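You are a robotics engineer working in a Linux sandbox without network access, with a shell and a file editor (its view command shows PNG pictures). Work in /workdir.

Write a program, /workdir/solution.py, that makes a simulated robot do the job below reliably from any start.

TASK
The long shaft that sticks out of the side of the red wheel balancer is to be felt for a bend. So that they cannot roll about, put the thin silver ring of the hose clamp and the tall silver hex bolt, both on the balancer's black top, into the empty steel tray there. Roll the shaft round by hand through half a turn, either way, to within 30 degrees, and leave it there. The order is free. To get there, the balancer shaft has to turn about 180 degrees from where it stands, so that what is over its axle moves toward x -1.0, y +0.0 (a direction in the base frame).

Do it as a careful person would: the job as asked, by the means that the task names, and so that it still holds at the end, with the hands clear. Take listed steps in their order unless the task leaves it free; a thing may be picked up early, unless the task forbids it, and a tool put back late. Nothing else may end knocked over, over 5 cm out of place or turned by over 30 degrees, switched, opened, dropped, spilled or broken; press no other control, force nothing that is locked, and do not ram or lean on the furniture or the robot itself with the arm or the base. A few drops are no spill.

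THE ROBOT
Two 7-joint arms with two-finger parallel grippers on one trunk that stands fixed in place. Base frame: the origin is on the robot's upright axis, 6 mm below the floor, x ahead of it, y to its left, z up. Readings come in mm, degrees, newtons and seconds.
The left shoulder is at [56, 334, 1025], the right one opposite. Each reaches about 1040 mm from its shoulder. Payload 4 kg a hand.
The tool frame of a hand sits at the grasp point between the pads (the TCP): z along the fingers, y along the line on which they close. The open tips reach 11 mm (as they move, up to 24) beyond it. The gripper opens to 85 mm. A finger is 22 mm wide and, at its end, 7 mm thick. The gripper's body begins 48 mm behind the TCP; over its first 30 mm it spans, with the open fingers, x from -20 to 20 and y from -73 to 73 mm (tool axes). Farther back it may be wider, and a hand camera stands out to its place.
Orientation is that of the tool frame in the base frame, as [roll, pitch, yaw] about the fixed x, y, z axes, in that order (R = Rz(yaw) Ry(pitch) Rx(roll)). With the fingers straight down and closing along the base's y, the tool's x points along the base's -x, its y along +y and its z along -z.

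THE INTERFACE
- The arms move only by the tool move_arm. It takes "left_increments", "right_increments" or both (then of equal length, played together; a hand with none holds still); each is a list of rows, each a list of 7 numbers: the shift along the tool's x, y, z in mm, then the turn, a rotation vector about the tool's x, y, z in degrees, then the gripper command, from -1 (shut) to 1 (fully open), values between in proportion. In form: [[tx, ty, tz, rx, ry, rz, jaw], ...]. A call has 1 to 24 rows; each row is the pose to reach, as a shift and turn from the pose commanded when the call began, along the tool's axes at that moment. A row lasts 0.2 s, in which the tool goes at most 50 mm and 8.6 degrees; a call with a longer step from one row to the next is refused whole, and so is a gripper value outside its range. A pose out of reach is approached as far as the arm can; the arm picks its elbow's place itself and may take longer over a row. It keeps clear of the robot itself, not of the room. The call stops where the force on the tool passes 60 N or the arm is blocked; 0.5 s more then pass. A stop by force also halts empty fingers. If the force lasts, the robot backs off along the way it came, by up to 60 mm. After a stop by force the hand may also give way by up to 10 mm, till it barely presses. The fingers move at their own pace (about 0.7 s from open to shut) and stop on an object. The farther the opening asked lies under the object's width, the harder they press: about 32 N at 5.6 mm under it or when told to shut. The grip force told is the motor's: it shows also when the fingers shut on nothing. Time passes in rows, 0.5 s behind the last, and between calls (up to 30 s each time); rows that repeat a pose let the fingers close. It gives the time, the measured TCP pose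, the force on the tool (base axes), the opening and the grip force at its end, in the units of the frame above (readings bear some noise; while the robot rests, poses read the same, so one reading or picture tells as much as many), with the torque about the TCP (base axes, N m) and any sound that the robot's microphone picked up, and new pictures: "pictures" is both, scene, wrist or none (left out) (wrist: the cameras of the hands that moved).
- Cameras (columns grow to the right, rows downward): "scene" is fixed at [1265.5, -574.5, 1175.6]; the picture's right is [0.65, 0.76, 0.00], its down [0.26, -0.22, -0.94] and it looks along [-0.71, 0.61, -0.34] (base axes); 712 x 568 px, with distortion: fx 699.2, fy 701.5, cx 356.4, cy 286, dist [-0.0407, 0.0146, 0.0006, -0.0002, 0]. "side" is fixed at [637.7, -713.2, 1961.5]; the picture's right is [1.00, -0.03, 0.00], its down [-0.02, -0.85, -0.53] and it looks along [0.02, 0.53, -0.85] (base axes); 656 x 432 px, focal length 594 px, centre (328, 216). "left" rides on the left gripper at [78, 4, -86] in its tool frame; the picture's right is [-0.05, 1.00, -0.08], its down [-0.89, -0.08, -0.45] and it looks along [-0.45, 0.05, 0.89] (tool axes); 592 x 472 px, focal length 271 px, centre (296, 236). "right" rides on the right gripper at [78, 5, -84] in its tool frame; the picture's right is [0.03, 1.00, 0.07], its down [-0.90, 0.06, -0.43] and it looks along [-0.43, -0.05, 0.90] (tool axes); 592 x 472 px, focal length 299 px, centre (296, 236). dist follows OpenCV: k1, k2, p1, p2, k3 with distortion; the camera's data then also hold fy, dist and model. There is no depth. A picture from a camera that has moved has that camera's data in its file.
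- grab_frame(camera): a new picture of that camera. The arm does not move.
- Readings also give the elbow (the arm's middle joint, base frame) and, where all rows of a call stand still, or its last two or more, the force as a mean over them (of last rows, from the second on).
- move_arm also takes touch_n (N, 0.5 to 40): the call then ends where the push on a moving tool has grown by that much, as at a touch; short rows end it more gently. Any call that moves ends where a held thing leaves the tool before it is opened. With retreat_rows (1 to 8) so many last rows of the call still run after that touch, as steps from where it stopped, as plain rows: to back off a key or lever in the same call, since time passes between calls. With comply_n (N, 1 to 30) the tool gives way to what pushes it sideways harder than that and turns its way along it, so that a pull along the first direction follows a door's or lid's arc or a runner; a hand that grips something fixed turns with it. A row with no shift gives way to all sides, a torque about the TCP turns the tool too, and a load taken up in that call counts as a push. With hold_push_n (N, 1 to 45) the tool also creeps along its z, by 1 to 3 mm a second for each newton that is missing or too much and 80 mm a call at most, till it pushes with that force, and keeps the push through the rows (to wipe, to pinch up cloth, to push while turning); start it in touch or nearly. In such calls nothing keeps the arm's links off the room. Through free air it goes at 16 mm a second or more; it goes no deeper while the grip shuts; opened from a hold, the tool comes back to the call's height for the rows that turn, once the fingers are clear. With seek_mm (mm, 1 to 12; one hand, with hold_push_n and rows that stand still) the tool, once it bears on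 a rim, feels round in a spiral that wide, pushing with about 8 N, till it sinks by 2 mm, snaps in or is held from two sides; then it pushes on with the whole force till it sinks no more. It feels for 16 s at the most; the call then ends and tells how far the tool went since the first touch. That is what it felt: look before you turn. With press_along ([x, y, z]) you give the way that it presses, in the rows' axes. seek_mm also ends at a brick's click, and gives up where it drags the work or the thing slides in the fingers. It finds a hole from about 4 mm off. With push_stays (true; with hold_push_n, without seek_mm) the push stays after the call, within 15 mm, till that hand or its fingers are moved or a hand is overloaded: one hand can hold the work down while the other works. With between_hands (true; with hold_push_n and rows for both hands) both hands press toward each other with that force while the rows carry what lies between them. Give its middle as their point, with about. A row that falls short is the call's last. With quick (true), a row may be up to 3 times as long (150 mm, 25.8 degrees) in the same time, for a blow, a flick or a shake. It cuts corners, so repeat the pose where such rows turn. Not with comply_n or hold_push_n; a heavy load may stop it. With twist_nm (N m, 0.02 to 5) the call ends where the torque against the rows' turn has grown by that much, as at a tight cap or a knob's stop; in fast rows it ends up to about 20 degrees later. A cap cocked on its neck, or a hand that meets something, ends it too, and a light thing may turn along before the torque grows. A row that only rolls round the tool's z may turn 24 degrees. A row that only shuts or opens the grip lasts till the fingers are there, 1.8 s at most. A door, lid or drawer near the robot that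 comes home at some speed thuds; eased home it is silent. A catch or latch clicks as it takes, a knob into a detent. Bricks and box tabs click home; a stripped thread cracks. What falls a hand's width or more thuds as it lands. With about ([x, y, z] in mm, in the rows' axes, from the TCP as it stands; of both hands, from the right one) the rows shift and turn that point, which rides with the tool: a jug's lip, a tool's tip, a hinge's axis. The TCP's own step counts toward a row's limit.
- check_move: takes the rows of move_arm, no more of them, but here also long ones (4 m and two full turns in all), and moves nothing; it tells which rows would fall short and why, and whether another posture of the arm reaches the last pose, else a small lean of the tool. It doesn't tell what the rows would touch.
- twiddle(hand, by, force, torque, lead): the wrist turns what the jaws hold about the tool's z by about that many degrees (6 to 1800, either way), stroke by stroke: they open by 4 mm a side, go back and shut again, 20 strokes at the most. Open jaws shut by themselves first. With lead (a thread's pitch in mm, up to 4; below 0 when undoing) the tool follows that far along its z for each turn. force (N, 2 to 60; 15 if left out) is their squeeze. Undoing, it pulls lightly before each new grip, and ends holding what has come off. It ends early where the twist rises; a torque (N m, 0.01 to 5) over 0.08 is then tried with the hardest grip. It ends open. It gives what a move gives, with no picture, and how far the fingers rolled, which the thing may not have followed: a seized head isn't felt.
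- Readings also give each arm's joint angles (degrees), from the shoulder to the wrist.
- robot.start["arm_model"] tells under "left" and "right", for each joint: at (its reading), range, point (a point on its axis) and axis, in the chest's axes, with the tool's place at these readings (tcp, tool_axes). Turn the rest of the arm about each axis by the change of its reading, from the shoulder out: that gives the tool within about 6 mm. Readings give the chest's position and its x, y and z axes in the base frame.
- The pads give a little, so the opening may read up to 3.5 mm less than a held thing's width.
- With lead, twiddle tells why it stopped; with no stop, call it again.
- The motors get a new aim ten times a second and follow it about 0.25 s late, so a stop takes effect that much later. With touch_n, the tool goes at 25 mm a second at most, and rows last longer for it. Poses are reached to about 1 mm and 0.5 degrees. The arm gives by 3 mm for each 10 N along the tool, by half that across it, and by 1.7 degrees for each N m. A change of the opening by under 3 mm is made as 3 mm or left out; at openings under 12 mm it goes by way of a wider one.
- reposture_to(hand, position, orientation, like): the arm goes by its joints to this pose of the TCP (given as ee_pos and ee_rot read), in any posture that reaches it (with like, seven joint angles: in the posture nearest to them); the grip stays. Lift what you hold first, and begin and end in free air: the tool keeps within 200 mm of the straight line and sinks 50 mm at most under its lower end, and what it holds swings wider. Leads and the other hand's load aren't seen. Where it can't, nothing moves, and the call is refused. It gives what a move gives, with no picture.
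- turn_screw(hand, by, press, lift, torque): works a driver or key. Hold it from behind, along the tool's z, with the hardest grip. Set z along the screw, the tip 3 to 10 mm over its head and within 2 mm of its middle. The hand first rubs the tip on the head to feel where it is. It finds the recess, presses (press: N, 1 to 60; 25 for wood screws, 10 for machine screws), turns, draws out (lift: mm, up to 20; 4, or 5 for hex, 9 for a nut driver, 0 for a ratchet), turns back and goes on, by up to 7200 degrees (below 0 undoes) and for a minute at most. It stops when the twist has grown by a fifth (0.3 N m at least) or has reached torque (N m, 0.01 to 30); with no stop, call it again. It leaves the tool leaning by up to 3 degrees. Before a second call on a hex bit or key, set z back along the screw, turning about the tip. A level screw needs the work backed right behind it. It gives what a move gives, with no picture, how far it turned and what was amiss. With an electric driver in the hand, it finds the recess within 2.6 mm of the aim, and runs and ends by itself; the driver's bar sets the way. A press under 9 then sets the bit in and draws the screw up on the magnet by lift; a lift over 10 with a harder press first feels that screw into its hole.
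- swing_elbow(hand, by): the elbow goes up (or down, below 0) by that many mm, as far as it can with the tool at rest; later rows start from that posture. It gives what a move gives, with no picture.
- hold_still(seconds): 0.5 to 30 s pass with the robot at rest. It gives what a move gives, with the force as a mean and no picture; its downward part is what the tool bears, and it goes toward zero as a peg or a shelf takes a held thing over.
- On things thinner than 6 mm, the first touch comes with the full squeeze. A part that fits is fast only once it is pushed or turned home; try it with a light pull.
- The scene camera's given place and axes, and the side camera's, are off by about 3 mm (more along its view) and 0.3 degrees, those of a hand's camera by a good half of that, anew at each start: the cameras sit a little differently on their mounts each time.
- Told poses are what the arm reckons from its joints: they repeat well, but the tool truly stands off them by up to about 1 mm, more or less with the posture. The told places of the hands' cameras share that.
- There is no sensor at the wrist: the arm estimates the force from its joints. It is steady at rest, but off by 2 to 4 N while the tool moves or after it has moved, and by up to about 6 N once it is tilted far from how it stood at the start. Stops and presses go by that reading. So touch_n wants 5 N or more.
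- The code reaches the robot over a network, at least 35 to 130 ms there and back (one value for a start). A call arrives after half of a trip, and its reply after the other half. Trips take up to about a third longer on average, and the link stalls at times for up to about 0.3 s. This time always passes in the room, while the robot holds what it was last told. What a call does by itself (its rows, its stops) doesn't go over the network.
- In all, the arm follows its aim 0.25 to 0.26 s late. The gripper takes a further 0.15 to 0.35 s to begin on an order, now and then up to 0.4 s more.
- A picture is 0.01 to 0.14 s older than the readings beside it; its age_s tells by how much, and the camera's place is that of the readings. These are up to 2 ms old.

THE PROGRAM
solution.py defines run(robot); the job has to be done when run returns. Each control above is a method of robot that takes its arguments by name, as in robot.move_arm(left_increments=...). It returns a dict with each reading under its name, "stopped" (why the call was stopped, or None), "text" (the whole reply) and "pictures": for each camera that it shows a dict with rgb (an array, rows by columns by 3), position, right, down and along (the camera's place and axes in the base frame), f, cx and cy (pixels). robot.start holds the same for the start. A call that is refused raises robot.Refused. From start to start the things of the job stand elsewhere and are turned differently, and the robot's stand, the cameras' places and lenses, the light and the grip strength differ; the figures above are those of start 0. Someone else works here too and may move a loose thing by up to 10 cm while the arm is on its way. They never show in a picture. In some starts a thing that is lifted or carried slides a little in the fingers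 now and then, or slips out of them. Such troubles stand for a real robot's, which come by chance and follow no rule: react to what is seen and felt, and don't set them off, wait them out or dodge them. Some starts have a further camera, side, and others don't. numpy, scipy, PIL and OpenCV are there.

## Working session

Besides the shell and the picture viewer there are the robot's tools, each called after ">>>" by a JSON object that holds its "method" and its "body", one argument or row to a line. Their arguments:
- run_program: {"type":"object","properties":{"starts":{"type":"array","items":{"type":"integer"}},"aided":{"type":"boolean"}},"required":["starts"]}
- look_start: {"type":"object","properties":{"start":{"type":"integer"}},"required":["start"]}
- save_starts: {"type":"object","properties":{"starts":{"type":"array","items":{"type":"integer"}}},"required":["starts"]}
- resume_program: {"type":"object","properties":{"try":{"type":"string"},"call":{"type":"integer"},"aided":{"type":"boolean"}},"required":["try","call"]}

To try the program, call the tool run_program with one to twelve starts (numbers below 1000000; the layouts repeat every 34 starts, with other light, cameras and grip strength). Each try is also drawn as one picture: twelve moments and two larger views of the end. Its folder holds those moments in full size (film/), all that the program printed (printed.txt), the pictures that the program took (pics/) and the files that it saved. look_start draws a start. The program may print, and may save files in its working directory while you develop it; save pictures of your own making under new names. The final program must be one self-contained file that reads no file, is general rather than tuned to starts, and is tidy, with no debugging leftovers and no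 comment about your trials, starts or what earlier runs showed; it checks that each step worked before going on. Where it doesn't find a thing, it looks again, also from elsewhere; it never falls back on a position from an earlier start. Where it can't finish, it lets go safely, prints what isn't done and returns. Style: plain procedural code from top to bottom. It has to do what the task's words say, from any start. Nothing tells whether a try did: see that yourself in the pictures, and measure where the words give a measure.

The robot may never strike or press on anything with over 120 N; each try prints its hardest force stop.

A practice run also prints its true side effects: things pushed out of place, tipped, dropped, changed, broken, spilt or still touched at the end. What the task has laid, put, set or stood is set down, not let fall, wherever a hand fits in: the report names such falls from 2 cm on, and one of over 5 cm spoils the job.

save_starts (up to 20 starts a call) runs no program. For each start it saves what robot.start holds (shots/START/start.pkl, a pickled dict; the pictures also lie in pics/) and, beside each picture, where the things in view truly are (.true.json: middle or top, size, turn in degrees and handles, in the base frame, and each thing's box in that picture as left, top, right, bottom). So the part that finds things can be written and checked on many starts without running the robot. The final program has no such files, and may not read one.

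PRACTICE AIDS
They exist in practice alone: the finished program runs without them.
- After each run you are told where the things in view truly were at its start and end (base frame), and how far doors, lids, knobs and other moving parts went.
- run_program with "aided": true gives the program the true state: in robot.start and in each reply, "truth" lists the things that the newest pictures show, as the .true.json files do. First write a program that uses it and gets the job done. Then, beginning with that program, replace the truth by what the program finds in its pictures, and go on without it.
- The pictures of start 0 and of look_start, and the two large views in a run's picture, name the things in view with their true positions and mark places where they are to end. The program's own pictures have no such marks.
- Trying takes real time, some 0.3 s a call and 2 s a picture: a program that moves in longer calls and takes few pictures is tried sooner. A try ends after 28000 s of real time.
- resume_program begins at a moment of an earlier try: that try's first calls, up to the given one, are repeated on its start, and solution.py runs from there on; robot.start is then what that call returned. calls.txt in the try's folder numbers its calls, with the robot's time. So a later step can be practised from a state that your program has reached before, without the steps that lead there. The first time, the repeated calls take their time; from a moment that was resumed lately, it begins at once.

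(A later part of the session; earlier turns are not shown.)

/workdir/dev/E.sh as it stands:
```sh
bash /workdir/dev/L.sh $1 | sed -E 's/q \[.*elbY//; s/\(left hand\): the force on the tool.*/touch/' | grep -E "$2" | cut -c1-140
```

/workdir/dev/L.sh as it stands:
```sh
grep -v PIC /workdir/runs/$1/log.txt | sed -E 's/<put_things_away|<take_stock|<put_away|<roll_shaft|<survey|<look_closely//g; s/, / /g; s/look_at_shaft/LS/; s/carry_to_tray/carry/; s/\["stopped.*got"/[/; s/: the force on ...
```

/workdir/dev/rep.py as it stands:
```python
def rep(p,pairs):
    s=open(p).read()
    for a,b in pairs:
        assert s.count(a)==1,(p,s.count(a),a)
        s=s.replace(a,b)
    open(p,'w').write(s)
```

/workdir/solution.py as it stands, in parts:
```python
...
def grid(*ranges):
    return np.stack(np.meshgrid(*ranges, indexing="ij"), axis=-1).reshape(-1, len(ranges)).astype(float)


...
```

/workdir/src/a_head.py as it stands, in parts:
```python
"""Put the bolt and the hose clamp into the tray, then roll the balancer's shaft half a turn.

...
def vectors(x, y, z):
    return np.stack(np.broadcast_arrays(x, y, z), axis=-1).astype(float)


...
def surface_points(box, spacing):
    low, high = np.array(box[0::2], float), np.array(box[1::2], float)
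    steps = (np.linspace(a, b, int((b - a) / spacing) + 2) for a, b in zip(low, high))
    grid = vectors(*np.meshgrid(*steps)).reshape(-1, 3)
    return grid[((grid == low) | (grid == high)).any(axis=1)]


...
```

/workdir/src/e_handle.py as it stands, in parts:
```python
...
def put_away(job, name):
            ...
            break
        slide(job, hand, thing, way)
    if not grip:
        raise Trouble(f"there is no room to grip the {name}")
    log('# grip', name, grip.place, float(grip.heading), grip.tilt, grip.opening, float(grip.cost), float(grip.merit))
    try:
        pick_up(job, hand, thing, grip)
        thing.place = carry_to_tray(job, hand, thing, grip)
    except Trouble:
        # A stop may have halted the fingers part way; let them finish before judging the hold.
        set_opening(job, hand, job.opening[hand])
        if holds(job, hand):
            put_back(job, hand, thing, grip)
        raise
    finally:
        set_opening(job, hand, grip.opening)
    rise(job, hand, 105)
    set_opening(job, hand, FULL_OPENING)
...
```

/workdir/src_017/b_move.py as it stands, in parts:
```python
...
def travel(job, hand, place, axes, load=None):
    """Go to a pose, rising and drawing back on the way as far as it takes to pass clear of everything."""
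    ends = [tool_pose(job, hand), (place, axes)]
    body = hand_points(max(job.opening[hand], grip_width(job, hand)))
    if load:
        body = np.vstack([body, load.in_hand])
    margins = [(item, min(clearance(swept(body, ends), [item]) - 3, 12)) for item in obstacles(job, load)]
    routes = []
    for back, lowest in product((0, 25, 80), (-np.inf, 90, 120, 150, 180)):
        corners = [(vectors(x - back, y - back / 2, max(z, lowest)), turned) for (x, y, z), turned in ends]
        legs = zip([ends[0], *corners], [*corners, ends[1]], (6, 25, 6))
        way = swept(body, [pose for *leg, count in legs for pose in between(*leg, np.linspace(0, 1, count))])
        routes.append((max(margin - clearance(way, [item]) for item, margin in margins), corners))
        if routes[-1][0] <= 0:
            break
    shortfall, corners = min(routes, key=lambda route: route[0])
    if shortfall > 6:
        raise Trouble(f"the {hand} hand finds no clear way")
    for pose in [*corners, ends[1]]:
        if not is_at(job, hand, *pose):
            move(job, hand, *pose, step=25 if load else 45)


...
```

>>> {"method": "run_program", "body": {
  "starts": [184,141,120,145,137],
  "aided": true
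}}

```text
start 184: the program ran to its end; ended at 275 s after 131 calls; force stops 0; side effects: none; picture: runs/021_start184/film.png
truly, at the start (base frame, mm): hose clamp middle [730.0, 378.0, 775.0], turned -61.0 degrees; parts tray middle [716.0, 102.0, 786.0], turned 105.0 degrees; M12 x 50 hex bolt middle [864.0, 114.0, 798.0], turned -86.0 degrees; balancer shaft middle [664.0, -300.0, 682.0], turned to -0.0 degrees (shut 0.0, open 360.0); wheel weight middle [650.0, 265.0, 776.0], turned -1.0 degrees; wheel weight middle [647.0, 325.0, 776.0], turned -17.0 degrees
truly, at the end (base frame, mm): hose clamp middle [700.0, 153.0, 779.0], turned -66.0 degrees; parts tray middle [713.0, 102.0, 786.0], turned 105.0 degrees; M12 x 50 hex bolt middle [732.0, 52.0, 781.0], turned -87.0 degrees; balancer shaft middle [664.0, -300.0, 682.0], turned to -0.0 degrees (shut 0.0, open 360.0); wheel weight middle [647.0, 325.0, 776.0], turned -17.0 degrees; wheel weight middle [657.0, 365.0, 776.0], turned 0.0 degrees; wheel weight middle [664.0, 423.0, 776.0], turned -3.0 degrees
truly, parts that move: balancer shaft turns from 0 (shut) to 360 (open) degrees: -0 at the start, -0 to -0 on the way, -0 at the end; balancer calibrate button slides from 0 (shut) to 4 (open) mm: -0 at the start, -0 to -0 on the way, -0 at the end; balancer mode switch turns from 0 (shut) to 90 (open) degrees: 0 at the start, 0 to 0 on the way, 0 at the end; balancer spin button slides from 0 (shut) to 4 (open) mm: -0 at the start, -0 to -0 on the way, -0 at the end; balancer power switch turns from 0 (shut) to 90 (open) degrees: -0 at the start, -0 to -0 on the way, -0 at the end

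start 141: the program ran to its end; ended at 281 s after 134 calls; force stops 0; side effects: none; picture: runs/021_start141/film.png
truly, at the start (base frame, mm): hose clamp middle [862.0, 114.0, 763.0], turned -9.0 degrees; parts tray middle [646.0, 66.0, 774.0], turned 90.0 degrees; M12 x 50 hex bolt middle [961.0, 115.0, 786.0], turned -21.0 degrees; balancer shaft middle [664.0, -298.0, 670.0], turned to -0.0 degrees (shut 0.0, open 360.0); wheel weight middle [616.0, 271.0, 764.0], turned 0.0 degrees; wheel weight middle [636.0, 324.0, 763.0], turned -13.0 degrees; wheel weight middle [646.0, 370.0, 763.0], turned -1.0 degrees; wheel weight middle [647.0, 417.0, 764.0], turned -4.0 degrees
truly, at the end (base frame, mm): hose clamp middle [671.0, 125.0, 767.0], turned 27.0 degrees; parts tray middle [646.0, 66.0, 774.0], turned 90.0 degrees; M12 x 50 hex bolt middle [667.0, 7.0, 768.0], turned -46.0 degrees; balancer shaft middle [664.0, -298.0, 670.0], turned to -0.0 degrees (shut 0.0, open 360.0); wheel weight middle [616.0, 271.0, 764.0], turned 0.0 degrees; wheel weight middle [636.0, 324.0, 763.0], turned -13.0 degrees; wheel weight middle [646.0, 370.0, 763.0], turned -1.0 degrees; wheel weight middle [647.0, 417.0, 764.0], turned -4.0 degrees
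truly, parts that move: balancer shaft turns from 0 (shut) to 360 (open) degrees: -0 at the start, -0 to -0 on the way, -0 at the end; balancer calibrate button slides from 0 (shut) to 4 (open) mm: -0 at the start, -0 to -0 on the way, -0 at the end; balancer spin button slides from 0 (shut) to 4 (open) mm: -0 at the start, -0 to -0 on the way, -0 at the end; balancer mode switch turns from 0 (shut) to 90 (open) degrees: 0 at the start, 0 to 0 on the way, 0 at the end

start 120: the program ran to its end; ended at 306 s after 137 calls; force stops 0; side effects: none; picture: runs/021_start120/film.png
truly, at the start (base frame, mm): hose clamp middle [696.0, 346.0, 761.0], turned 137.0 degrees; parts tray middle [661.0, 71.0, 773.0], turned 100.0 degrees; M12 x 50 hex bolt middle [936.0, 108.0, 784.0], turned 69.0 degrees; balancer shaft middle [648.0, -388.0, 668.0], turned to -0.0 degrees (shut 0.0, open 360.0); wheel weight middle [613.0, 238.0, 762.0], turned 2.0 degrees; wheel weight middle [631.0, 291.0, 762.0], turned -17.0 degrees; wheel weight middle [622.0, 336.0, 762.0], turned 2.0 degrees; wheel weight middle [625.0, 385.0, 761.0], turned 0.0 degrees; pin punch middle [777.0, -96.0, 760.0], turned 46.0 degrees
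truly, at the end (base frame, mm): hose clamp middle [667.0, 22.0, 765.0], turned 144.0 degrees; parts tray middle [661.0, 71.0, 773.0], turned 100.0 degrees; M12 x 50 hex bolt middle [659.0, 95.0, 767.0], turned -89.0 degrees; balancer shaft middle [648.0, -388.0, 668.0], turned to -0.0 degrees (shut 0.0, open 360.0); wheel weight middle [622.0, 336.0, 762.0], turned 2.0 degrees; wheel weight middle [625.0, 385.0, 761.0], turned 0.0 degrees; wheel weight middle [631.0, 291.0, 762.0], turned -17.0 degrees; wheel weight middle [613.0, 238.0, 762.0], turned 2.0 degrees
truly, parts that move: balancer shaft turns from 0 (shut) to 360 (open) degrees: -0 at the start, -0 to -0 on the way, -0 at the end; balancer calibrate button slides from 0 (shut) to 4 (open) mm: -0 at the start, -0 to -0 on the way, -0 at the end; balancer mode switch turns from 0 (shut) to 90 (open) degrees: 0 at the start, 0 to 0 on the way, 0 at the end; balancer spin button slides from 0 (shut) to 4 (open) mm: -0 at the start, -0 to -0 on the way, -0 at the end; balancer power switch turns from 0 (shut) to 90 (open) degrees: 0 at the start, 0 to 0 on the way, 0 at the end

start 145: the program ran to its end; ended at 323 s after 145 calls; force stops 0; side effects: none; picture: runs/021_start145/film.png
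truly, at the start (base frame, mm): hose clamp middle [772.0, 239.0, 769.0], turned -105.0 degrees; parts tray middle [699.0, 65.0, 781.0], turned 93.0 degrees; M12 x 50 hex bolt middle [919.0, 89.0, 792.0], turned 18.0 degrees; balancer shaft middle [663.0, -393.0, 676.0], turned to -0.0 degrees (shut 0.0, open 360.0)
truly, at the end (base frame, mm): hose clamp middle [697.0, 14.0, 773.0], turned 164.0 degrees; parts tray middle [699.0, 65.0, 781.0], turned 93.0 degrees; M12 x 50 hex bolt middle [698.0, 118.0, 775.0], turned 31.0 degrees; balancer shaft middle [663.0, -393.0, 676.0], turned to -0.0 degrees (shut 0.0, open 360.0); wheel weight middle [638.0, 234.0, 769.0], turned -4.0 degrees; wheel weight middle [663.0, 278.0, 769.0], turned -17.0 degrees; wheel weight middle [676.0, 330.0, 770.0], turned 1.0 degrees; wheel weight middle [697.0, 378.0, 770.0], turned -9.0 degrees
truly, parts that move: balancer shaft turns from 0 (shut) to 360 (open) degrees: -0 at the start, -0 to -0 on the way, -0 at the end; balancer calibrate button slides from 0 (shut) to 4 (open) mm: -0 at the start, -0 to -0 on the way, -0 at the end; balancer spin button slides from 0 (shut) to 4 (open) mm: -0 at the start, -0 to -0 on the way, -0 at the end; balancer mode switch turns from 0 (shut) to 90 (open) degrees: 0 at the start, 0 to 0 on the way, 0 at the end; balancer power switch turns from 0 (shut) to 90 (open) degrees: 0 at the start, 0 to 0 on the way, 0 at the end

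start 137: the program ran to its end; ended at 287 s after 131 calls; force stops 0; side effects: none; picture: runs/021_start137/film.png
truly, at the start (base frame, mm): hose clamp middle [667.0, 342.0, 763.0], turned 134.0 degrees; parts tray middle [693.0, 145.0, 774.0], turned 179.0 degrees; M12 x 50 hex bolt middle [943.0, 133.0, 786.0], turned 58.0 degrees; balancer shaft middle [634.0, -308.0, 670.0], turned to -0.0 degrees (shut 0.0, open 360.0); wheel weight middle [582.0, 298.0, 763.0], turned 0.0 degrees; wheel weight middle [580.0, 353.0, 763.0], turned -10.0 degrees; wheel weight middle [592.0, 399.0, 763.0], turned -2.0 degrees
truly, at the end (base frame, mm): hose clamp middle [635.0, 145.0, 767.0], turned 160.0 degrees; parts tray middle [693.0, 145.0, 774.0], turned 179.0 degrees; M12 x 50 hex bolt middle [763.0, 186.0, 768.0], turned -42.0 degrees; balancer shaft middle [634.0, -308.0, 670.0], turned to -0.0 degrees (shut 0.0, open 360.0); wheel weight middle [580.0, 353.0, 763.0], turned -10.0 degrees; wheel weight middle [582.0, 298.0, 763.0], turned 0.0 degrees; wheel weight middle [592.0, 399.0, 763.0], turned -2.0 degrees; wheel weight middle [596.0, 443.0, 763.0], turned -5.0 degrees
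truly, parts that move: balancer shaft turns from 0 (shut) to 360 (open) degrees: -0 at the start, -0 to -0 on the way, -0 at the end; balancer calibrate button slides from 0 (shut) to 4 (open) mm: -0 at the start, -0 to -0 on the way, -0 at the end; balancer spin button slides from 0 (shut) to 4 (open) mm: -0 at the start, -0 to -0 on the way, -0 at the end; balancer mode switch turns from 0 (shut) to 90 (open) degrees: -0 at the start, -0 to -0 on the way, -0 at the end; balancer power switch turns from 0 (shut) to 90 (open) degrees: 0 at the start, 0 to 0 on the way, 0 at the end
```

```bash
cd /workdir; for r in 184 141 120 145 137; do echo == $r; bash dev/E.sh 021_start$r '# grip bolt|# bolt.*False|set_opening<pick_up.* w [0-9.]+ [1-9][0-9]' | tail -4 | cut -c1-100; done; for i in $(seq 55); do pgrep -f h5.py >/dev/null || break; sleep 10; done; cat /tmp/h5.out
```

```text
== 184
# grip bolt [158.3 372.3  26. ] 15.82 30 76 18.19 -12.39
99 209.5 l set_opening<pick_up [847.6 72.2 795.0] F [-0.4 1.9 0.9] w 22.8 23.8  441  
# bolt 0.72827554 [ 42.5 344.    4.  178.5] False
# bolt 0.60076207 [ 42. 344.   4. 177.] False
== 141
# grip bolt [265.3 374.3  21.3] -13.83 45 76 16.89 -4.89
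102 212.5 l set_opening<pick_up [945.2 75.6 778.8] F [-2.8 0.8 -0.1] w 58.8 34.6  497  
# bolt 0.78061295 [-11.  294.5   4.  228. ] False
# bolt 0.7265434 [-10.5 294.    4.  226.5] False
== 120
# grip bolt [248.1 466.1  18.1] 12.72 65 76 17.51 -5.51
102 221.3 l set_opening<pick_up [932.3 71.1 775.7] F [-0.9 0.3 1.7] w 58.9 20.8  392  
# bolt 0.7513149 [-26.  470.5   4.  193.5] False
# bolt 0.63444275 [-25.5 471.    4.  192. ] False
== 145
# grip bolt [205.5 464.1  20. ] 19.17 55 76 20.03 -8.03
113 250.3 l set_opening<pick_up [923.3 53.7 783.2] F [4.6 3.1 -0.5] w 59.3 24.4  413  
# bolt 0.70905596 [-27.  499.5   4.  307.5] False
# bolt 0.6736024 [-26.5 500.    4.  307.5] False
== 137
# grip bolt [271.6 481.3  23.8] 28.0 50 76 21.69 -13.0
99 216.9 l set_opening<pick_up [933.5 167.9 781.2] F [0.2 0.3 2.8] w 22.4 42.2  401  
# bolt 0.75950277 [ 99.  489.    4.   58.5] False
# bolt 0.66930234 [ 99.  489.5   4.   60. ] False
323
[[ 17.   197.    97.     1.     8.     0.86   0.91   0.5    0.  ]
 [ 17.   197.   120.     1.     8.     0.88   0.93   0.     0.  ]
 [ 17.   197.   143.     1.     8.     0.85   0.9    0.     0.  ]
 [ 17.   197.   168.     1.     8.     0.89   0.94   0.5    0.  ]
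 [ 17.   197.   193.     1.     8.     0.9    0.94   0.     0.  ]
 [ 17.   197.   218.     1.     8.     0.87   0.91   0.     0.  ]]
```

```bash
cd /workdir && cat > dev/F.sh <<'E'
cd /workdir; cat src/{a_head,b_move,c_look,d0_edges,d1_balancer,d2_things,e_handle,f_shaft,g_run}.py | grep -vE "^\s+log\(" > solution.py; python3 -m py_compile solution.py
E
bash dev/F.sh; wc -l solution.py; awk 'length>120{print FILENAME": "FNR}' solution.py; grep -nE "\blog\(|truth|open\(|pickle|DEV" solution.py; python3 -m pyflakes solution.py; python3 - <<'E'
import ast,re
s=open('/workdir/solution.py').read(); t=ast.parse(s)
names=[n.name for n in t.body if isinstance(n,(ast.FunctionDef,ast.ClassDef))]+[x.id for n in t.body if isinstance(n,ast.Assign) for x in ast.walk(n.targets[0]) if isinstance(x,ast.Name)]
print('unused',[n for n in names if len(re.findall(r'\b'+n+r'\b',s))<2])
for f in ast.walk(t):
    if isinstance(f,ast.FunctionDef):
        used={x.id for x in ast.walk(f) if isinstance(x,ast.Name) and isinstance(x.ctx,ast.Load)}
        st={x.id for x in ast.walk(f) if isinstance(x,ast.Name) and isinstance(x.ctx,ast.Store)}|{a.arg for a in f.args.args}
        if st-used-{'_'}: print(f.name,'unused',st-used)
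        if st&set(names): print(f.name,'shadows',st&set(names))
E
grep -nE "^\s*#" solution.py | grep -v -- '-----'
```

```text
1359 solution.py
467:    shade = np.log(blur(grey, 0.7) + 25)
468:    backdrop = np.log(cv2.medianBlur(grey.astype(np.uint8), 61) + np.float32(25))
unused []
surface_points shadows {'grid'}
travel shadows {'turned'}
17:# The robot.
30:# The balancer's shape. A box is (x0, x1, y0, y1, z0, z1).
51:# The loose things.
1054:        # Drawn sideways, a lying bolt would roll out from under the fingers.
1148:        # A thing that has slid in the fingers touches early; feel for it once more, slowly.
1197:        # A stop may have halted the fingers part way; let them finish before judging the hold.
python3.13: No module named pyflakes
```

```bash
cd /workdir && python3 - <<'E'
import sys; sys.path.insert(0,'dev')
from rep import rep
rep('src/a_head.py',[('''    grid = vectors(*np.meshgrid(*steps)).reshape(-1, 3)
    return grid[((grid == low) | (grid == high)).any(axis=1)]''','''    points = vectors(*np.meshgrid(*steps)).reshape(-1, 3)
    return points[((points == low) | (points == high)).any(axis=1)]'''),
("Put the bolt and the hose clamp into","Put the hose clamp and the bolt into")])
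rep('src/b_move.py',[("max(z, lowest)), turned) for (x, y, z), turned in ends","max(z, lowest)), attitude) for (x, y, z), attitude in ends")])
rep('src/e_handle.py',[('''    except Trouble:
        # A stop''','''    except (Trouble, job.robot.Refused):
        # A stop''')])
E
bash dev/F.sh; awk 'length>120{print FILENAME": "FNR}' solution.py; cp -r src src_022; md5sum solution.py
```

```text
60da3f3abfe7c9303172b3ad32532e8c  solution.py
```

>>> {"method": "run_program", "body": {
  "starts": [212,213,214,215,216,217,218,219,220,221,222,223]
}}

```text
start 212: the program ran to its end; ended at 308 s after 137 calls; force stops 0; side effects: none; picture: runs/022_start212/film.png
truly, at the start (base frame, mm): hose clamp middle [737.0, 390.0, 765.0], turned -62.0 degrees; parts tray middle [660.0, 69.0, 776.0], turned 74.0 degrees; M12 x 50 hex bolt middle [902.0, 97.0, 788.0], turned -48.0 degrees; balancer shaft middle [703.0, -329.0, 672.0], turned to -0.0 degrees (shut 0.0, open 360.0); wheel weight middle [627.0, 232.0, 766.0], turned 1.0 degrees; wheel weight middle [646.0, 277.0, 765.0], turned -13.0 degrees; wheel weight middle [658.0, 335.0, 766.0], turned 10.0 degrees; wheel weight middle [643.0, 387.0, 766.0], turned 0.0 degrees
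truly, at the end (base frame, mm): hose clamp middle [650.0, 93.0, 769.0], turned -84.0 degrees; parts tray middle [660.0, 69.0, 776.0], turned 74.0 degrees; M12 x 50 hex bolt middle [664.0, 17.0, 792.0], turned -99.0 degrees; balancer shaft middle [703.0, -329.0, 672.0], turned to 183.9 degrees (shut 0.0, open 360.0); wheel weight middle [643.0, 387.0, 766.0], turned 0.0 degrees; wheel weight middle [627.0, 232.0, 766.0], turned 1.0 degrees; wheel weight middle [646.0, 277.0, 765.0], turned -13.0 degrees; wheel weight middle [658.0, 335.0, 766.0], turned 10.0 degrees
truly, parts that move: balancer shaft turns from 0 (shut) to 360 (open) degrees: -0 at the start, -0 to 183.9 on the way, 183.9 at the end; balancer calibrate button slides from 0 (shut) to 4 (open) mm: -0 at the start, -0 to -0 on the way, -0 at the end; balancer mode switch turns from 0 (shut) to 90 (open) degrees: 0 at the start, 0 to 0 on the way, 0 at the end; balancer spin button slides from 0 (shut) to 4 (open) mm: -0 at the start, -0 to -0 on the way, -0 at the end; balancer power switch turns from 0 (shut) to 90 (open) degrees: 0 at the start, 0 to 0 on the way, 0 at the end

start 213: the program ran to its end; ended at 357 s after 153 calls; force stops 0; side effects: none; picture: runs/022_start213/film.png
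truly, at the start (base frame, mm): hose clamp middle [772.0, 238.0, 769.0], turned -105.0 degrees; parts tray middle [699.0, 65.0, 781.0], turned 93.0 degrees; M12 x 50 hex bolt middle [920.0, 88.0, 792.0], turned 18.0 degrees; balancer shaft middle [663.0, -393.0, 676.0], turned to -0.0 degrees (shut 0.0, open 360.0); wheel weight middle [638.0, 234.0, 769.0], turned -4.0 degrees; wheel weight middle [663.0, 278.0, 769.0], turned -17.0 degrees; wheel weight middle [676.0, 329.0, 770.0], turned 1.0 degrees; wheel weight middle [697.0, 377.0, 770.0], turned -9.0 degrees
truly, at the end (base frame, mm): hose clamp middle [697.0, 14.0, 773.0], turned 165.0 degrees; parts tray middle [699.0, 65.0, 781.0], turned 93.0 degrees; M12 x 50 hex bolt middle [697.0, 92.0, 796.0], turned -1.0 degrees; balancer shaft middle [663.0, -393.0, 676.0], turned to 185.5 degrees (shut 0.0, open 360.0); wheel weight middle [638.0, 234.0, 769.0], turned -4.0 degrees; wheel weight middle [663.0, 278.0, 769.0], turned -17.0 degrees; wheel weight middle [676.0, 329.0, 770.0], turned 1.0 degrees; wheel weight middle [697.0, 377.0, 770.0], turned -9.0 degrees
truly, parts that move: balancer shaft turns from 0 (shut) to 360 (open) degrees: -0 at the start, -0 to 185.7 on the way, 185.5 at the end; balancer calibrate button slides from 0 (shut) to 4 (open) mm: -0 at the start, -0 to -0 on the way, -0 at the end; balancer spin button slides from 0 (shut) to 4 (open) mm: -0 at the start, -0 to -0 on the way, -0 at the end; balancer mode switch turns from 0 (shut) to 90 (open) degrees: 0 at the start, 0 to 0 on the way, 0 at the end; balancer power switch turns from 0 (shut) to 90 (open) degrees: -0 at the start, -0 to -0 on the way, -0 at the end

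start 214: the program ran to its end; ended at 359 s after 173 calls; force stops 0; side effects: none; picture: runs/022_start214/film.png
truly, at the start (base frame, mm): hose clamp middle [722.0, 286.0, 767.0], turned 56.0 degrees; parts tray middle [729.0, 45.0, 778.0], turned -10.0 degrees; M12 x 50 hex bolt middle [909.0, 36.0, 790.0], turned -128.0 degrees; balancer shaft middle [742.0, -390.0, 674.0], turned to -0.0 degrees (shut 0.0, open 360.0); wheel weight middle [614.0, 198.0, 768.0], turned 4.0 degrees; wheel weight middle [620.0, 257.0, 768.0], turned -12.0 degrees; wheel weight middle [637.0, 297.0, 768.0], turned 7.0 degrees; wheel weight middle [628.0, 345.0, 768.0], turned 2.0 degrees
truly, at the end (base frame, mm): hose clamp middle [685.0, 54.0, 771.0], turned -15.0 degrees; parts tray middle [729.0, 45.0, 778.0], turned -10.0 degrees; M12 x 50 hex bolt middle [783.0, 57.0, 794.0], turned -90.0 degrees; balancer shaft middle [742.0, -390.0, 674.0], turned to 185.6 degrees (shut 0.0, open 360.0); wheel weight middle [628.0, 345.0, 768.0], turned 2.0 degrees; wheel weight middle [620.0, 257.0, 768.0], turned -12.0 degrees; wheel weight middle [637.0, 297.0, 768.0], turned 7.0 degrees; wheel weight middle [614.0, 198.0, 768.0], turned 4.0 degrees
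truly, parts that move: balancer shaft turns from 0 (shut) to 360 (open) degrees: -0 at the start, -0.1 to 185.6 on the way, 185.6 at the end; balancer calibrate button slides from 0 (shut) to 4 (open) mm: -0 at the start, -0 to -0 on the way, -0 at the end; balancer spin button slides from 0 (shut) to 4 (open) mm: -0 at the start, -0 to -0 on the way, -0 at the end; balancer mode switch turns from 0 (shut) to 90 (open) degrees: -0 at the start, -0 to -0 on the way, -0 at the end; balancer power switch turns from 0 (shut) to 90 (open) degrees: 0 at the start, 0 to 0 on the way, 0 at the end
Looking again, since the hose clamp is no longer where it was.

start 215: the program ran to its end; ended at 323 s after 145 calls; force stops 0; side effects: none; picture: runs/022_start215/film.png
truly, at the start (base frame, mm): hose clamp middle [839.0, 125.0, 762.0], turned -139.0 degrees; parts tray middle [643.0, 70.0, 773.0], turned 98.0 degrees; M12 x 50 hex bolt middle [897.0, 49.0, 784.0], turned 43.0 degrees; balancer shaft middle [624.0, -352.0, 668.0], turned to -0.0 degrees (shut 0.0, open 360.0); wheel weight middle [586.0, 260.0, 762.0], turned -6.0 degrees; wheel weight middle [600.0, 307.0, 762.0], turned -10.0 degrees; wheel weight middle [609.0, 357.0, 762.0], turned -1.0 degrees; wheel weight middle [602.0, 400.0, 761.0], turned -1.0 degrees; pin punch middle [807.0, -38.0, 761.0], turned 15.0 degrees
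truly, at the end (base frame, mm): hose clamp middle [644.0, 44.0, 766.0], turned -150.0 degrees; parts tray middle [643.0, 70.0, 773.0], turned 98.0 degrees; M12 x 50 hex bolt middle [618.0, 118.0, 788.0], turned 79.0 degrees; balancer shaft middle [624.0, -352.0, 668.0], turned to 169.3 degrees (shut 0.0, open 360.0); wheel weight middle [600.0, 307.0, 762.0], turned -10.0 degrees; wheel weight middle [586.0, 260.0, 762.0], turned -6.0 degrees; wheel weight middle [609.0, 357.0, 762.0], turned -1.0 degrees; wheel weight middle [602.0, 400.0, 761.0], turned -1.0 degrees
truly, parts that move: balancer shaft turns from 0 (shut) to 360 (open) degrees: -0 at the start, -0 to 169.3 on the way, 169.3 at the end; balancer spin button slides from 0 (shut) to 4 (open) mm: -0 at the start, -0 to -0 on the way, -0 at the end; balancer mode switch turns from 0 (shut) to 90 (open) degrees: 0 at the start, 0 to 0 on the way, 0 at the end

start 216: the program ran to its end; ended at 290 s after 135 calls; force stops 0; side effects: none; picture: runs/022_start216/film.png
truly, at the start (base frame, mm): hose clamp middle [784.0, 85.0, 769.0], turned -30.0 degrees; parts tray middle [647.0, 72.0, 781.0], turned 98.0 degrees; M12 x 50 hex bolt middle [961.0, 70.0, 792.0], turned -137.0 degrees; balancer shaft middle [620.0, -362.0, 676.0], turned to -0.0 degrees (shut 0.0, open 360.0); wheel weight middle [592.0, 249.0, 769.0], turned -4.0 degrees; wheel weight middle [587.0, 298.0, 769.0], turned -12.0 degrees; wheel weight middle [616.0, 341.0, 770.0], turned 0.0 degrees; wheel weight middle [602.0, 384.0, 770.0], turned 0.0 degrees; pin punch middle [715.0, -93.0, 768.0], turned -3.0 degrees
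truly, at the end (base frame, mm): hose clamp middle [679.0, 18.0, 773.0], turned -59.0 degrees; parts tray middle [647.0, 72.0, 781.0], turned 98.0 degrees; M12 x 50 hex bolt middle [663.0, 126.0, 796.0], turned -99.0 degrees; balancer shaft middle [620.0, -362.0, 676.0], turned to 183.5 degrees (shut 0.0, open 360.0); wheel weight middle [587.0, 298.0, 769.0], turned -12.0 degrees; wheel weight middle [602.0, 384.0, 770.0], turned 0.0 degrees; wheel weight middle [592.0, 249.0, 769.0], turned -4.0 degrees; wheel weight middle [616.0, 341.0, 770.0], turned 0.0 degrees
truly, parts that move: balancer shaft turns from 0 (shut) to 360 (open) degrees: -0 at the start, -0 to 183.5 on the way, 183.5 at the end; balancer calibrate button slides from 0 (shut) to 4 (open) mm: -0 at the start, -0 to -0 on the way, -0 at the end; balancer spin button slides from 0 (shut) to 4 (open) mm: -0 at the start, -0 to -0 on the way, -0 at the end; balancer mode switch turns from 0 (shut) to 90 (open) degrees: 0 at the start, 0 to 0 on the way, 0 at the end

start 217: the program ran to its end; ended at 281 s after 138 calls; force stops 0; side effects: none; picture: runs/022_start217/film.png
truly, at the start (base frame, mm): hose clamp middle [215.0, 753.0, 774.0], turned -90.0 degrees; parts tray middle [316.0, 580.0, 785.0], turned 138.0 degrees; M12 x 50 hex bolt middle [412.0, 736.0, 796.0], turned -119.0 degrees; balancer shaft middle [644.0, 296.0, 680.0], turned to -0.0 degrees (shut 0.0, open 360.0); wheel weight middle [84.0, 719.0, 774.0], turned 54.0 degrees; wheel weight middle [115.0, 674.0, 774.0], turned 37.0 degrees; wheel weight middle [61.0, 761.0, 774.0], turned 50.0 degrees; wheel weight middle [142.0, 629.0, 774.0], turned 44.0 degrees; balancer calibrate button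 middle [436.0, 993.0, 1024.0], slid to -0.0 (shut 0.0, open 4.0); balancer mode switch middle [361.0, 1059.0, 1025.0], turned to 0.0 degrees (shut 0.0, open 90.0); balancer spin button middle [494.0, 938.0, 1024.0], slid to -0.0 (shut 0.0, open 4.0); balancer power switch middle [288.0, 1128.0, 1025.0], turned to -0.0 degrees (shut 0.0, open 90.0); wheel weight middle [530.0, 899.0, 774.0], turned 59.0 degrees; pin punch middle [549.0, 611.0, 773.0], turned 20.0 degrees
truly, at the end (base frame, mm): hose clamp middle [278.0, 610.0, 778.0], turned -58.0 degrees; parts tray middle [316.0, 580.0, 785.0], turned 138.0 degrees; M12 x 50 hex bolt middle [371.0, 559.0, 800.0], turned -146.0 degrees; balancer shaft middle [644.0, 296.0, 680.0], turned to 180.4 degrees (shut 0.0, open 360.0); pin punch middle [549.0, 611.0, 773.0], turned 20.0 degrees
truly, parts that move: balancer shaft turns from 0 (shut) to 360 (open) degrees: -0 at the start, -0.2 to 180.4 on the way, 180.4 at the end; balancer calibrate button slides from 0 (shut) to 4 (open) mm: -0 at the start, -0 to -0 on the way, -0 at the end; balancer mode switch turns from 0 (shut) to 90 (open) degrees: 0 at the start, 0 to 0 on the way, 0 at the end; balancer spin button slides from 0 (shut) to 4 (open) mm: -0 at the start, -0 to -0 on the way, -0 at the end; balancer power switch turns from 0 (shut) to 90 (open) degrees: -0 at the start, -0 to -0 on the way, -0 at the end

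start 218: the program ran to its end; ended at 290 s after 137 calls; force stops 0; side effects: none; picture: runs/022_start218/film.png
truly, at the start (base frame, mm): hose clamp middle [730.0, 378.0, 775.0], turned -61.0 degrees; parts tray middle [716.0, 102.0, 786.0], turned 105.0 degrees; M12 x 50 hex bolt middle [864.0, 114.0, 798.0], turned -86.0 degrees; balancer shaft middle [664.0, -300.0, 682.0], turned to -0.0 degrees (shut 0.0, open 360.0)
truly, at the end (base frame, mm): hose clamp middle [723.0, 157.0, 779.0], turned -59.0 degrees; parts tray middle [716.0, 102.0, 786.0], turned 105.0 degrees; M12 x 50 hex bolt middle [751.0, 53.0, 802.0], turned -103.0 degrees; balancer shaft middle [664.0, -300.0, 682.0], turned to 185.7 degrees (shut 0.0, open 360.0); wheel weight middle [647.0, 325.0, 776.0], turned -17.0 degrees; wheel weight middle [657.0, 365.0, 776.0], turned 0.0 degrees; wheel weight middle [650.0, 265.0, 776.0], turned -1.0 degrees; wheel weight middle [664.0, 423.0, 776.0], turned -3.0 degrees
truly, parts that move: balancer shaft turns from 0 (shut) to 360 (open) degrees: -0 at the start, -0 to 185.7 on the way, 185.7 at the end; balancer spin button slides from 0 (shut) to 4 (open) mm: -0 at the start, -0 to -0 on the way, -0 at the end; balancer mode switch turns from 0 (shut) to 90 (open) degrees: 0 at the start, 0 to 0 on the way, 0 at the end

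start 219: the program ran to its end; ended at 303 s after 138 calls; force stops 0; side effects: none; picture: runs/022_start219/film.png
truly, at the start (base frame, mm): hose clamp middle [635.0, 380.0, 766.0], turned 126.0 degrees; parts tray middle [619.0, 206.0, 778.0], turned 98.0 degrees; M12 x 50 hex bolt middle [900.0, 121.0, 789.0], turned 113.0 degrees; balancer shaft middle [672.0, -184.0, 673.0], turned to -0.0 degrees (shut 0.0, open 360.0); wheel weight middle [527.0, 378.0, 767.0], turned 5.0 degrees; wheel weight middle [536.0, 426.0, 767.0], turned -8.0 degrees; wheel weight middle [519.0, 468.0, 767.0], turned 6.0 degrees; wheel weight middle [544.0, 523.0, 766.0], turned 0.0 degrees
truly, at the end (base frame, mm): hose clamp middle [645.0, 156.0, 770.0], turned 139.0 degrees; parts tray middle [619.0, 206.0, 778.0], turned 98.0 degrees; M12 x 50 hex bolt middle [631.0, 263.0, 793.0], turned 72.0 degrees; balancer shaft middle [672.0, -184.0, 673.0], turned to 169.5 degrees (shut 0.0, open 360.0); wheel weight middle [527.0, 378.0, 767.0], turned 5.0 degrees; wheel weight middle [536.0, 426.0, 767.0], turned -8.0 degrees; wheel weight middle [519.0, 468.0, 767.0], turned 6.0 degrees; wheel weight middle [544.0, 523.0, 766.0], turned 0.0 degrees; blue fender cloth middle [328.0, -733.0, 1214.0], its own corners [[356.0, -921.0, 1076.0], [335.0, -620.0, 1029.0], [305.0, -580.0, 959.0], [322.0, -891.0, 962.0]], 8% lying open
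truly, parts that move: balancer shaft turns from 0 (shut) to 360 (open) degrees: -0 at the start, -0 to 169.5 on the way, 169.5 at the end; balancer calibrate button slides from 0 (shut) to 4 (open) mm: -0 at the start, -0 to -0 on the way, -0 at the end; balancer spin button slides from 0 (shut) to 4 (open) mm: -0 at the start, -0 to -0 on the way, -0 at the end; balancer mode switch turns from 0 (shut) to 90 (open) degrees: 0 at the start, 0 to 0 on the way, 0 at the end

start 220: the program ran to its end; ended at 403 s after 193 calls; force stops 0; side effects: none; picture: runs/022_start220/film.png
truly, at the start (base frame, mm): hose clamp middle [710.0, 285.0, 768.0], turned -83.0 degrees; parts tray middle [686.0, 134.0, 778.0], turned -171.0 degrees; M12 x 50 hex bolt middle [964.0, 100.0, 791.0], turned -163.0 degrees; balancer shaft middle [743.0, -321.0, 675.0], turned to -0.0 degrees (shut 0.0, open 360.0); wheel weight middle [623.0, 240.0, 768.0], turned 9.0 degrees; wheel weight middle [638.0, 290.0, 768.0], turned -4.0 degrees; wheel weight middle [631.0, 334.0, 768.0], turned 10.0 degrees; wheel weight middle [639.0, 385.0, 768.0], turned 2.0 degrees
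truly, at the end (base frame, mm): hose clamp middle [631.0, 123.0, 771.0], turned -146.0 degrees; parts tray middle [686.0, 134.0, 778.0], turned -171.0 degrees; M12 x 50 hex bolt middle [740.0, 142.0, 794.0], turned -124.0 degrees; balancer shaft middle [743.0, -321.0, 675.0], turned to 185.2 degrees (shut 0.0, open 360.0); wheel weight middle [631.0, 334.0, 768.0], turned 10.0 degrees; wheel weight middle [638.0, 290.0, 768.0], turned -4.0 degrees; wheel weight middle [639.0, 385.0, 768.0], turned 2.0 degrees; wheel weight middle [623.0, 240.0, 768.0], turned 9.0 degrees
truly, parts that move: balancer shaft turns from 0 (shut) to 360 (open) degrees: -0 at the start, -0.1 to 185.2 on the way, 185.2 at the end; balancer calibrate button slides from 0 (shut) to 4 (open) mm: -0 at the start, -0 to -0 on the way, -0 at the end; balancer mode switch turns from 0 (shut) to 90 (open) degrees: 0 at the start, 0 to 0 on the way, 0 at the end; balancer spin button slides from 0 (shut) to 4 (open) mm: -0 at the start, -0 to -0 on the way, -0 at the end; balancer power switch turns from 0 (shut) to 90 (open) degrees: -0 at the start, -0 to -0 on the way, -0 at the end
Looking again, since the hose clamp is not in the fingers.

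start 221: the program ran to its end; ended at 293 s after 137 calls; force stops 0; side effects: none; picture: runs/022_start221/film.png
truly, at the start (base frame, mm): hose clamp middle [832.0, 208.0, 773.0], turned -159.0 degrees; parts tray middle [667.0, 153.0, 784.0], turned 106.0 degrees; M12 x 50 hex bolt middle [937.0, 110.0, 795.0], turned 21.0 degrees; balancer shaft middle [654.0, -278.0, 679.0], turned to -0.0 degrees (shut 0.0, open 360.0); wheel weight middle [586.0, 316.0, 773.0], turned 5.0 degrees; wheel weight middle [615.0, 366.0, 773.0], turned -9.0 degrees; wheel weight middle [611.0, 418.0, 772.0], turned 2.0 degrees; wheel weight middle [603.0, 462.0, 773.0], turned 2.0 degrees
truly, at the end (base frame, mm): hose clamp middle [668.0, 203.0, 777.0], turned -136.0 degrees; parts tray middle [667.0, 153.0, 784.0], turned 106.0 degrees; M12 x 50 hex bolt middle [682.0, 104.0, 799.0], turned -24.0 degrees; balancer shaft middle [654.0, -278.0, 679.0], turned to 180.8 degrees (shut 0.0, open 360.0); wheel weight middle [586.0, 316.0, 773.0], turned 5.0 degrees; wheel weight middle [615.0, 366.0, 773.0], turned -9.0 degrees; wheel weight middle [611.0, 418.0, 772.0], turned 2.0 degrees; wheel weight middle [603.0, 462.0, 773.0], turned 2.0 degrees
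truly, parts that move: balancer shaft turns from 0 (shut) to 360 (open) degrees: -0 at the start, -0 to 180.8 on the way, 180.8 at the end; balancer calibrate button slides from 0 (shut) to 4 (open) mm: -0 at the start, -0 to -0 on the way, -0 at the end; balancer spin button slides from 0 (shut) to 4 (open) mm: -0 at the start, -0 to -0 on the way, -0 at the end; balancer mode switch turns from 0 (shut) to 90 (open) degrees: -0 at the start, -0 to -0 on the way, -0 at the end; balancer power switch turns from 0 (shut) to 90 (open) degrees: -0 at the start, -0 to -0 on the way, -0 at the end

start 222: the program ran to its end; ended at 333 s after 145 calls; force stops 0; side effects: none; picture: runs/022_start222/film.png
truly, at the start (base frame, mm): hose clamp middle [696.0, 346.0, 761.0], turned 137.0 degrees; parts tray middle [661.0, 71.0, 773.0], turned 100.0 degrees; M12 x 50 hex bolt middle [936.0, 108.0, 784.0], turned 69.0 degrees; balancer shaft middle [648.0, -388.0, 668.0], turned to -0.0 degrees (shut 0.0, open 360.0); wheel weight middle [613.0, 238.0, 762.0], turned 2.0 degrees; wheel weight middle [631.0, 291.0, 762.0], turned -17.0 degrees; wheel weight middle [622.0, 336.0, 762.0], turned 2.0 degrees; wheel weight middle [625.0, 385.0, 761.0], turned 0.0 degrees
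truly, at the end (base frame, mm): hose clamp middle [665.0, 22.0, 765.0], turned 144.0 degrees; parts tray middle [661.0, 71.0, 773.0], turned 100.0 degrees; M12 x 50 hex bolt middle [653.0, 120.0, 788.0], turned -36.0 degrees; balancer shaft middle [648.0, -388.0, 668.0], turned to 184.7 degrees (shut 0.0, open 360.0); wheel weight middle [622.0, 336.0, 762.0], turned 2.0 degrees; wheel weight middle [625.0, 385.0, 761.0], turned 0.0 degrees; wheel weight middle [631.0, 291.0, 762.0], turned -17.0 degrees; wheel weight middle [613.0, 238.0, 762.0], turned 2.0 degrees
truly, parts that move: balancer shaft turns from 0 (shut) to 360 (open) degrees: -0 at the start, -0 to 184.7 on the way, 184.7 at the end; balancer calibrate button slides from 0 (shut) to 4 (open) mm: -0 at the start, -0 to -0 on the way, -0 at the end; balancer mode switch turns from 0 (shut) to 90 (open) degrees: 0 at the start, 0 to 0 on the way, 0 at the end; balancer spin button slides from 0 (shut) to 4 (open) mm: -0 at the start, -0 to -0 on the way, -0 at the end; balancer power switch turns from 0 (shut) to 90 (open) degrees: 0 at the start, 0 to 0 on the way, 0 at the end

start 223: the program ran to its end; ended at 326 s after 144 calls; force stops 0; side effects: none; picture: runs/022_start223/film.png
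truly, at the start (base frame, mm): hose clamp middle [681.0, 350.0, 778.0], turned 113.0 degrees; parts tray middle [655.0, 62.0, 789.0], turned 73.0 degrees; M12 x 50 hex bolt middle [851.0, 113.0, 800.0], turned -88.0 degrees; balancer shaft middle [639.0, -386.0, 684.0], turned to -0.0 degrees (shut 0.0, open 360.0); wheel weight middle [587.0, 284.0, 778.0], turned -9.0 degrees; wheel weight middle [594.0, 233.0, 778.0], turned -3.0 degrees; wheel weight middle [598.0, 330.0, 778.0], turned -2.0 degrees; wheel weight middle [598.0, 378.0, 778.0], turned -5.0 degrees
truly, at the end (base frame, mm): hose clamp middle [642.0, 93.0, 782.0], turned 146.0 degrees; parts tray middle [655.0, 62.0, 789.0], turned 73.0 degrees; M12 x 50 hex bolt middle [658.0, 7.0, 804.0], turned 172.0 degrees; balancer shaft middle [639.0, -386.0, 684.0], turned to 181.0 degrees (shut 0.0, open 360.0); wheel weight middle [587.0, 284.0, 778.0], turned -9.0 degrees; wheel weight middle [598.0, 330.0, 778.0], turned -2.0 degrees; wheel weight middle [598.0, 378.0, 778.0], turned -5.0 degrees; wheel weight middle [594.0, 233.0, 778.0], turned -3.0 degrees
truly, parts that move: balancer shaft turns from 0 (shut) to 360 (open) degrees: -0 at the start, -0 to 181 on the way, 181 at the end; balancer calibrate button slides from 0 (shut) to 4 (open) mm: -0 at the start, -0 to -0 on the way, -0 at the end; balancer mode switch turns from 0 (shut) to 90 (open) degrees: 0 at the start, 0 to 0 on the way, 0 at the end; balancer spin button slides from 0 (shut) to 4 (open) mm: -0 at the start, -0 to -0 on the way, -0 at the end; balancer power switch turns from 0 (shut) to 90 (open) degrees: 0 at the start, 0 to 0 on the way, 0 at the end
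```

```bash
cd /workdir; ls runs/022_start220/pics/*.png | sed 's/.*\///' | tr '\n' ' '
```

```text
000_left.png 000_right.png 000_scene.png 000_side.png 004_left.png 008_right.png 009_left.png 010_right.png 011_scene.png 015_left.png 017_left.png 020_left.png 022_left.png 025_left.png 027_left.png 029_left.png 032_left.png 035_left.png 037_left.png 039_left.png 043_left.png 058_left.png 061_left.png 063_left.png 065_left.png 068_left.png 070_left.png 072_left.png 075_left.png 079_left.png 081_left.png 085_left.png 088_left.png 095_left.png 103_left.png 105_left.png 108_left.png 110_left.png 112_left.png 114_left.png 125_left.png 127_left.png 129_left.png 133_left.png 142_left.png 150_left.png 152_left.png 154_left.png 159_right.png 161_right.png 163_right.png 204_right.png 209_left.png 211_left.png 214_left.png 216_left.png 218_left.png 220_left.png 222_left.png 224_left.png 
```

View /workdir/runs/022_start220/film.png

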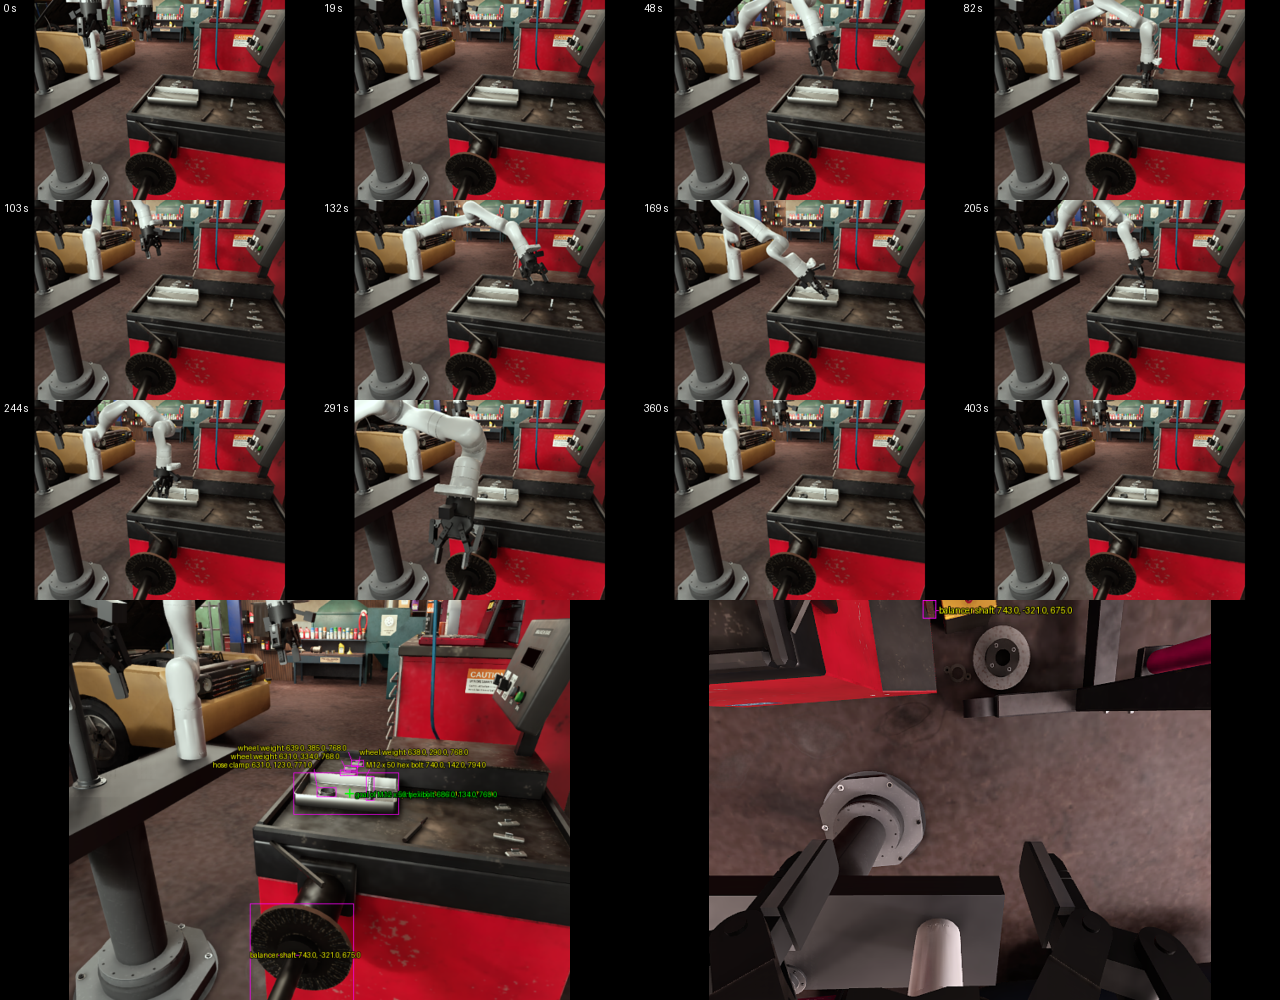

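```bash
cd /workdir && cat > dev/m.py <<'E'
import sys,cv2,numpy as np
r=sys.argv[1]
cv2.imwrite('/tmp/a.png',np.hstack([cv2.resize(cv2.imread(f'/workdir/runs/{r}/pics/{n}.png'),None,fx=.6,fy=.6,interpolation=cv2.INTER_AREA) for n in sys.argv[2:]]))
E
python3 dev/m.py 022_start220 022_left 043_left 065_left
```

```text
(no output)
```

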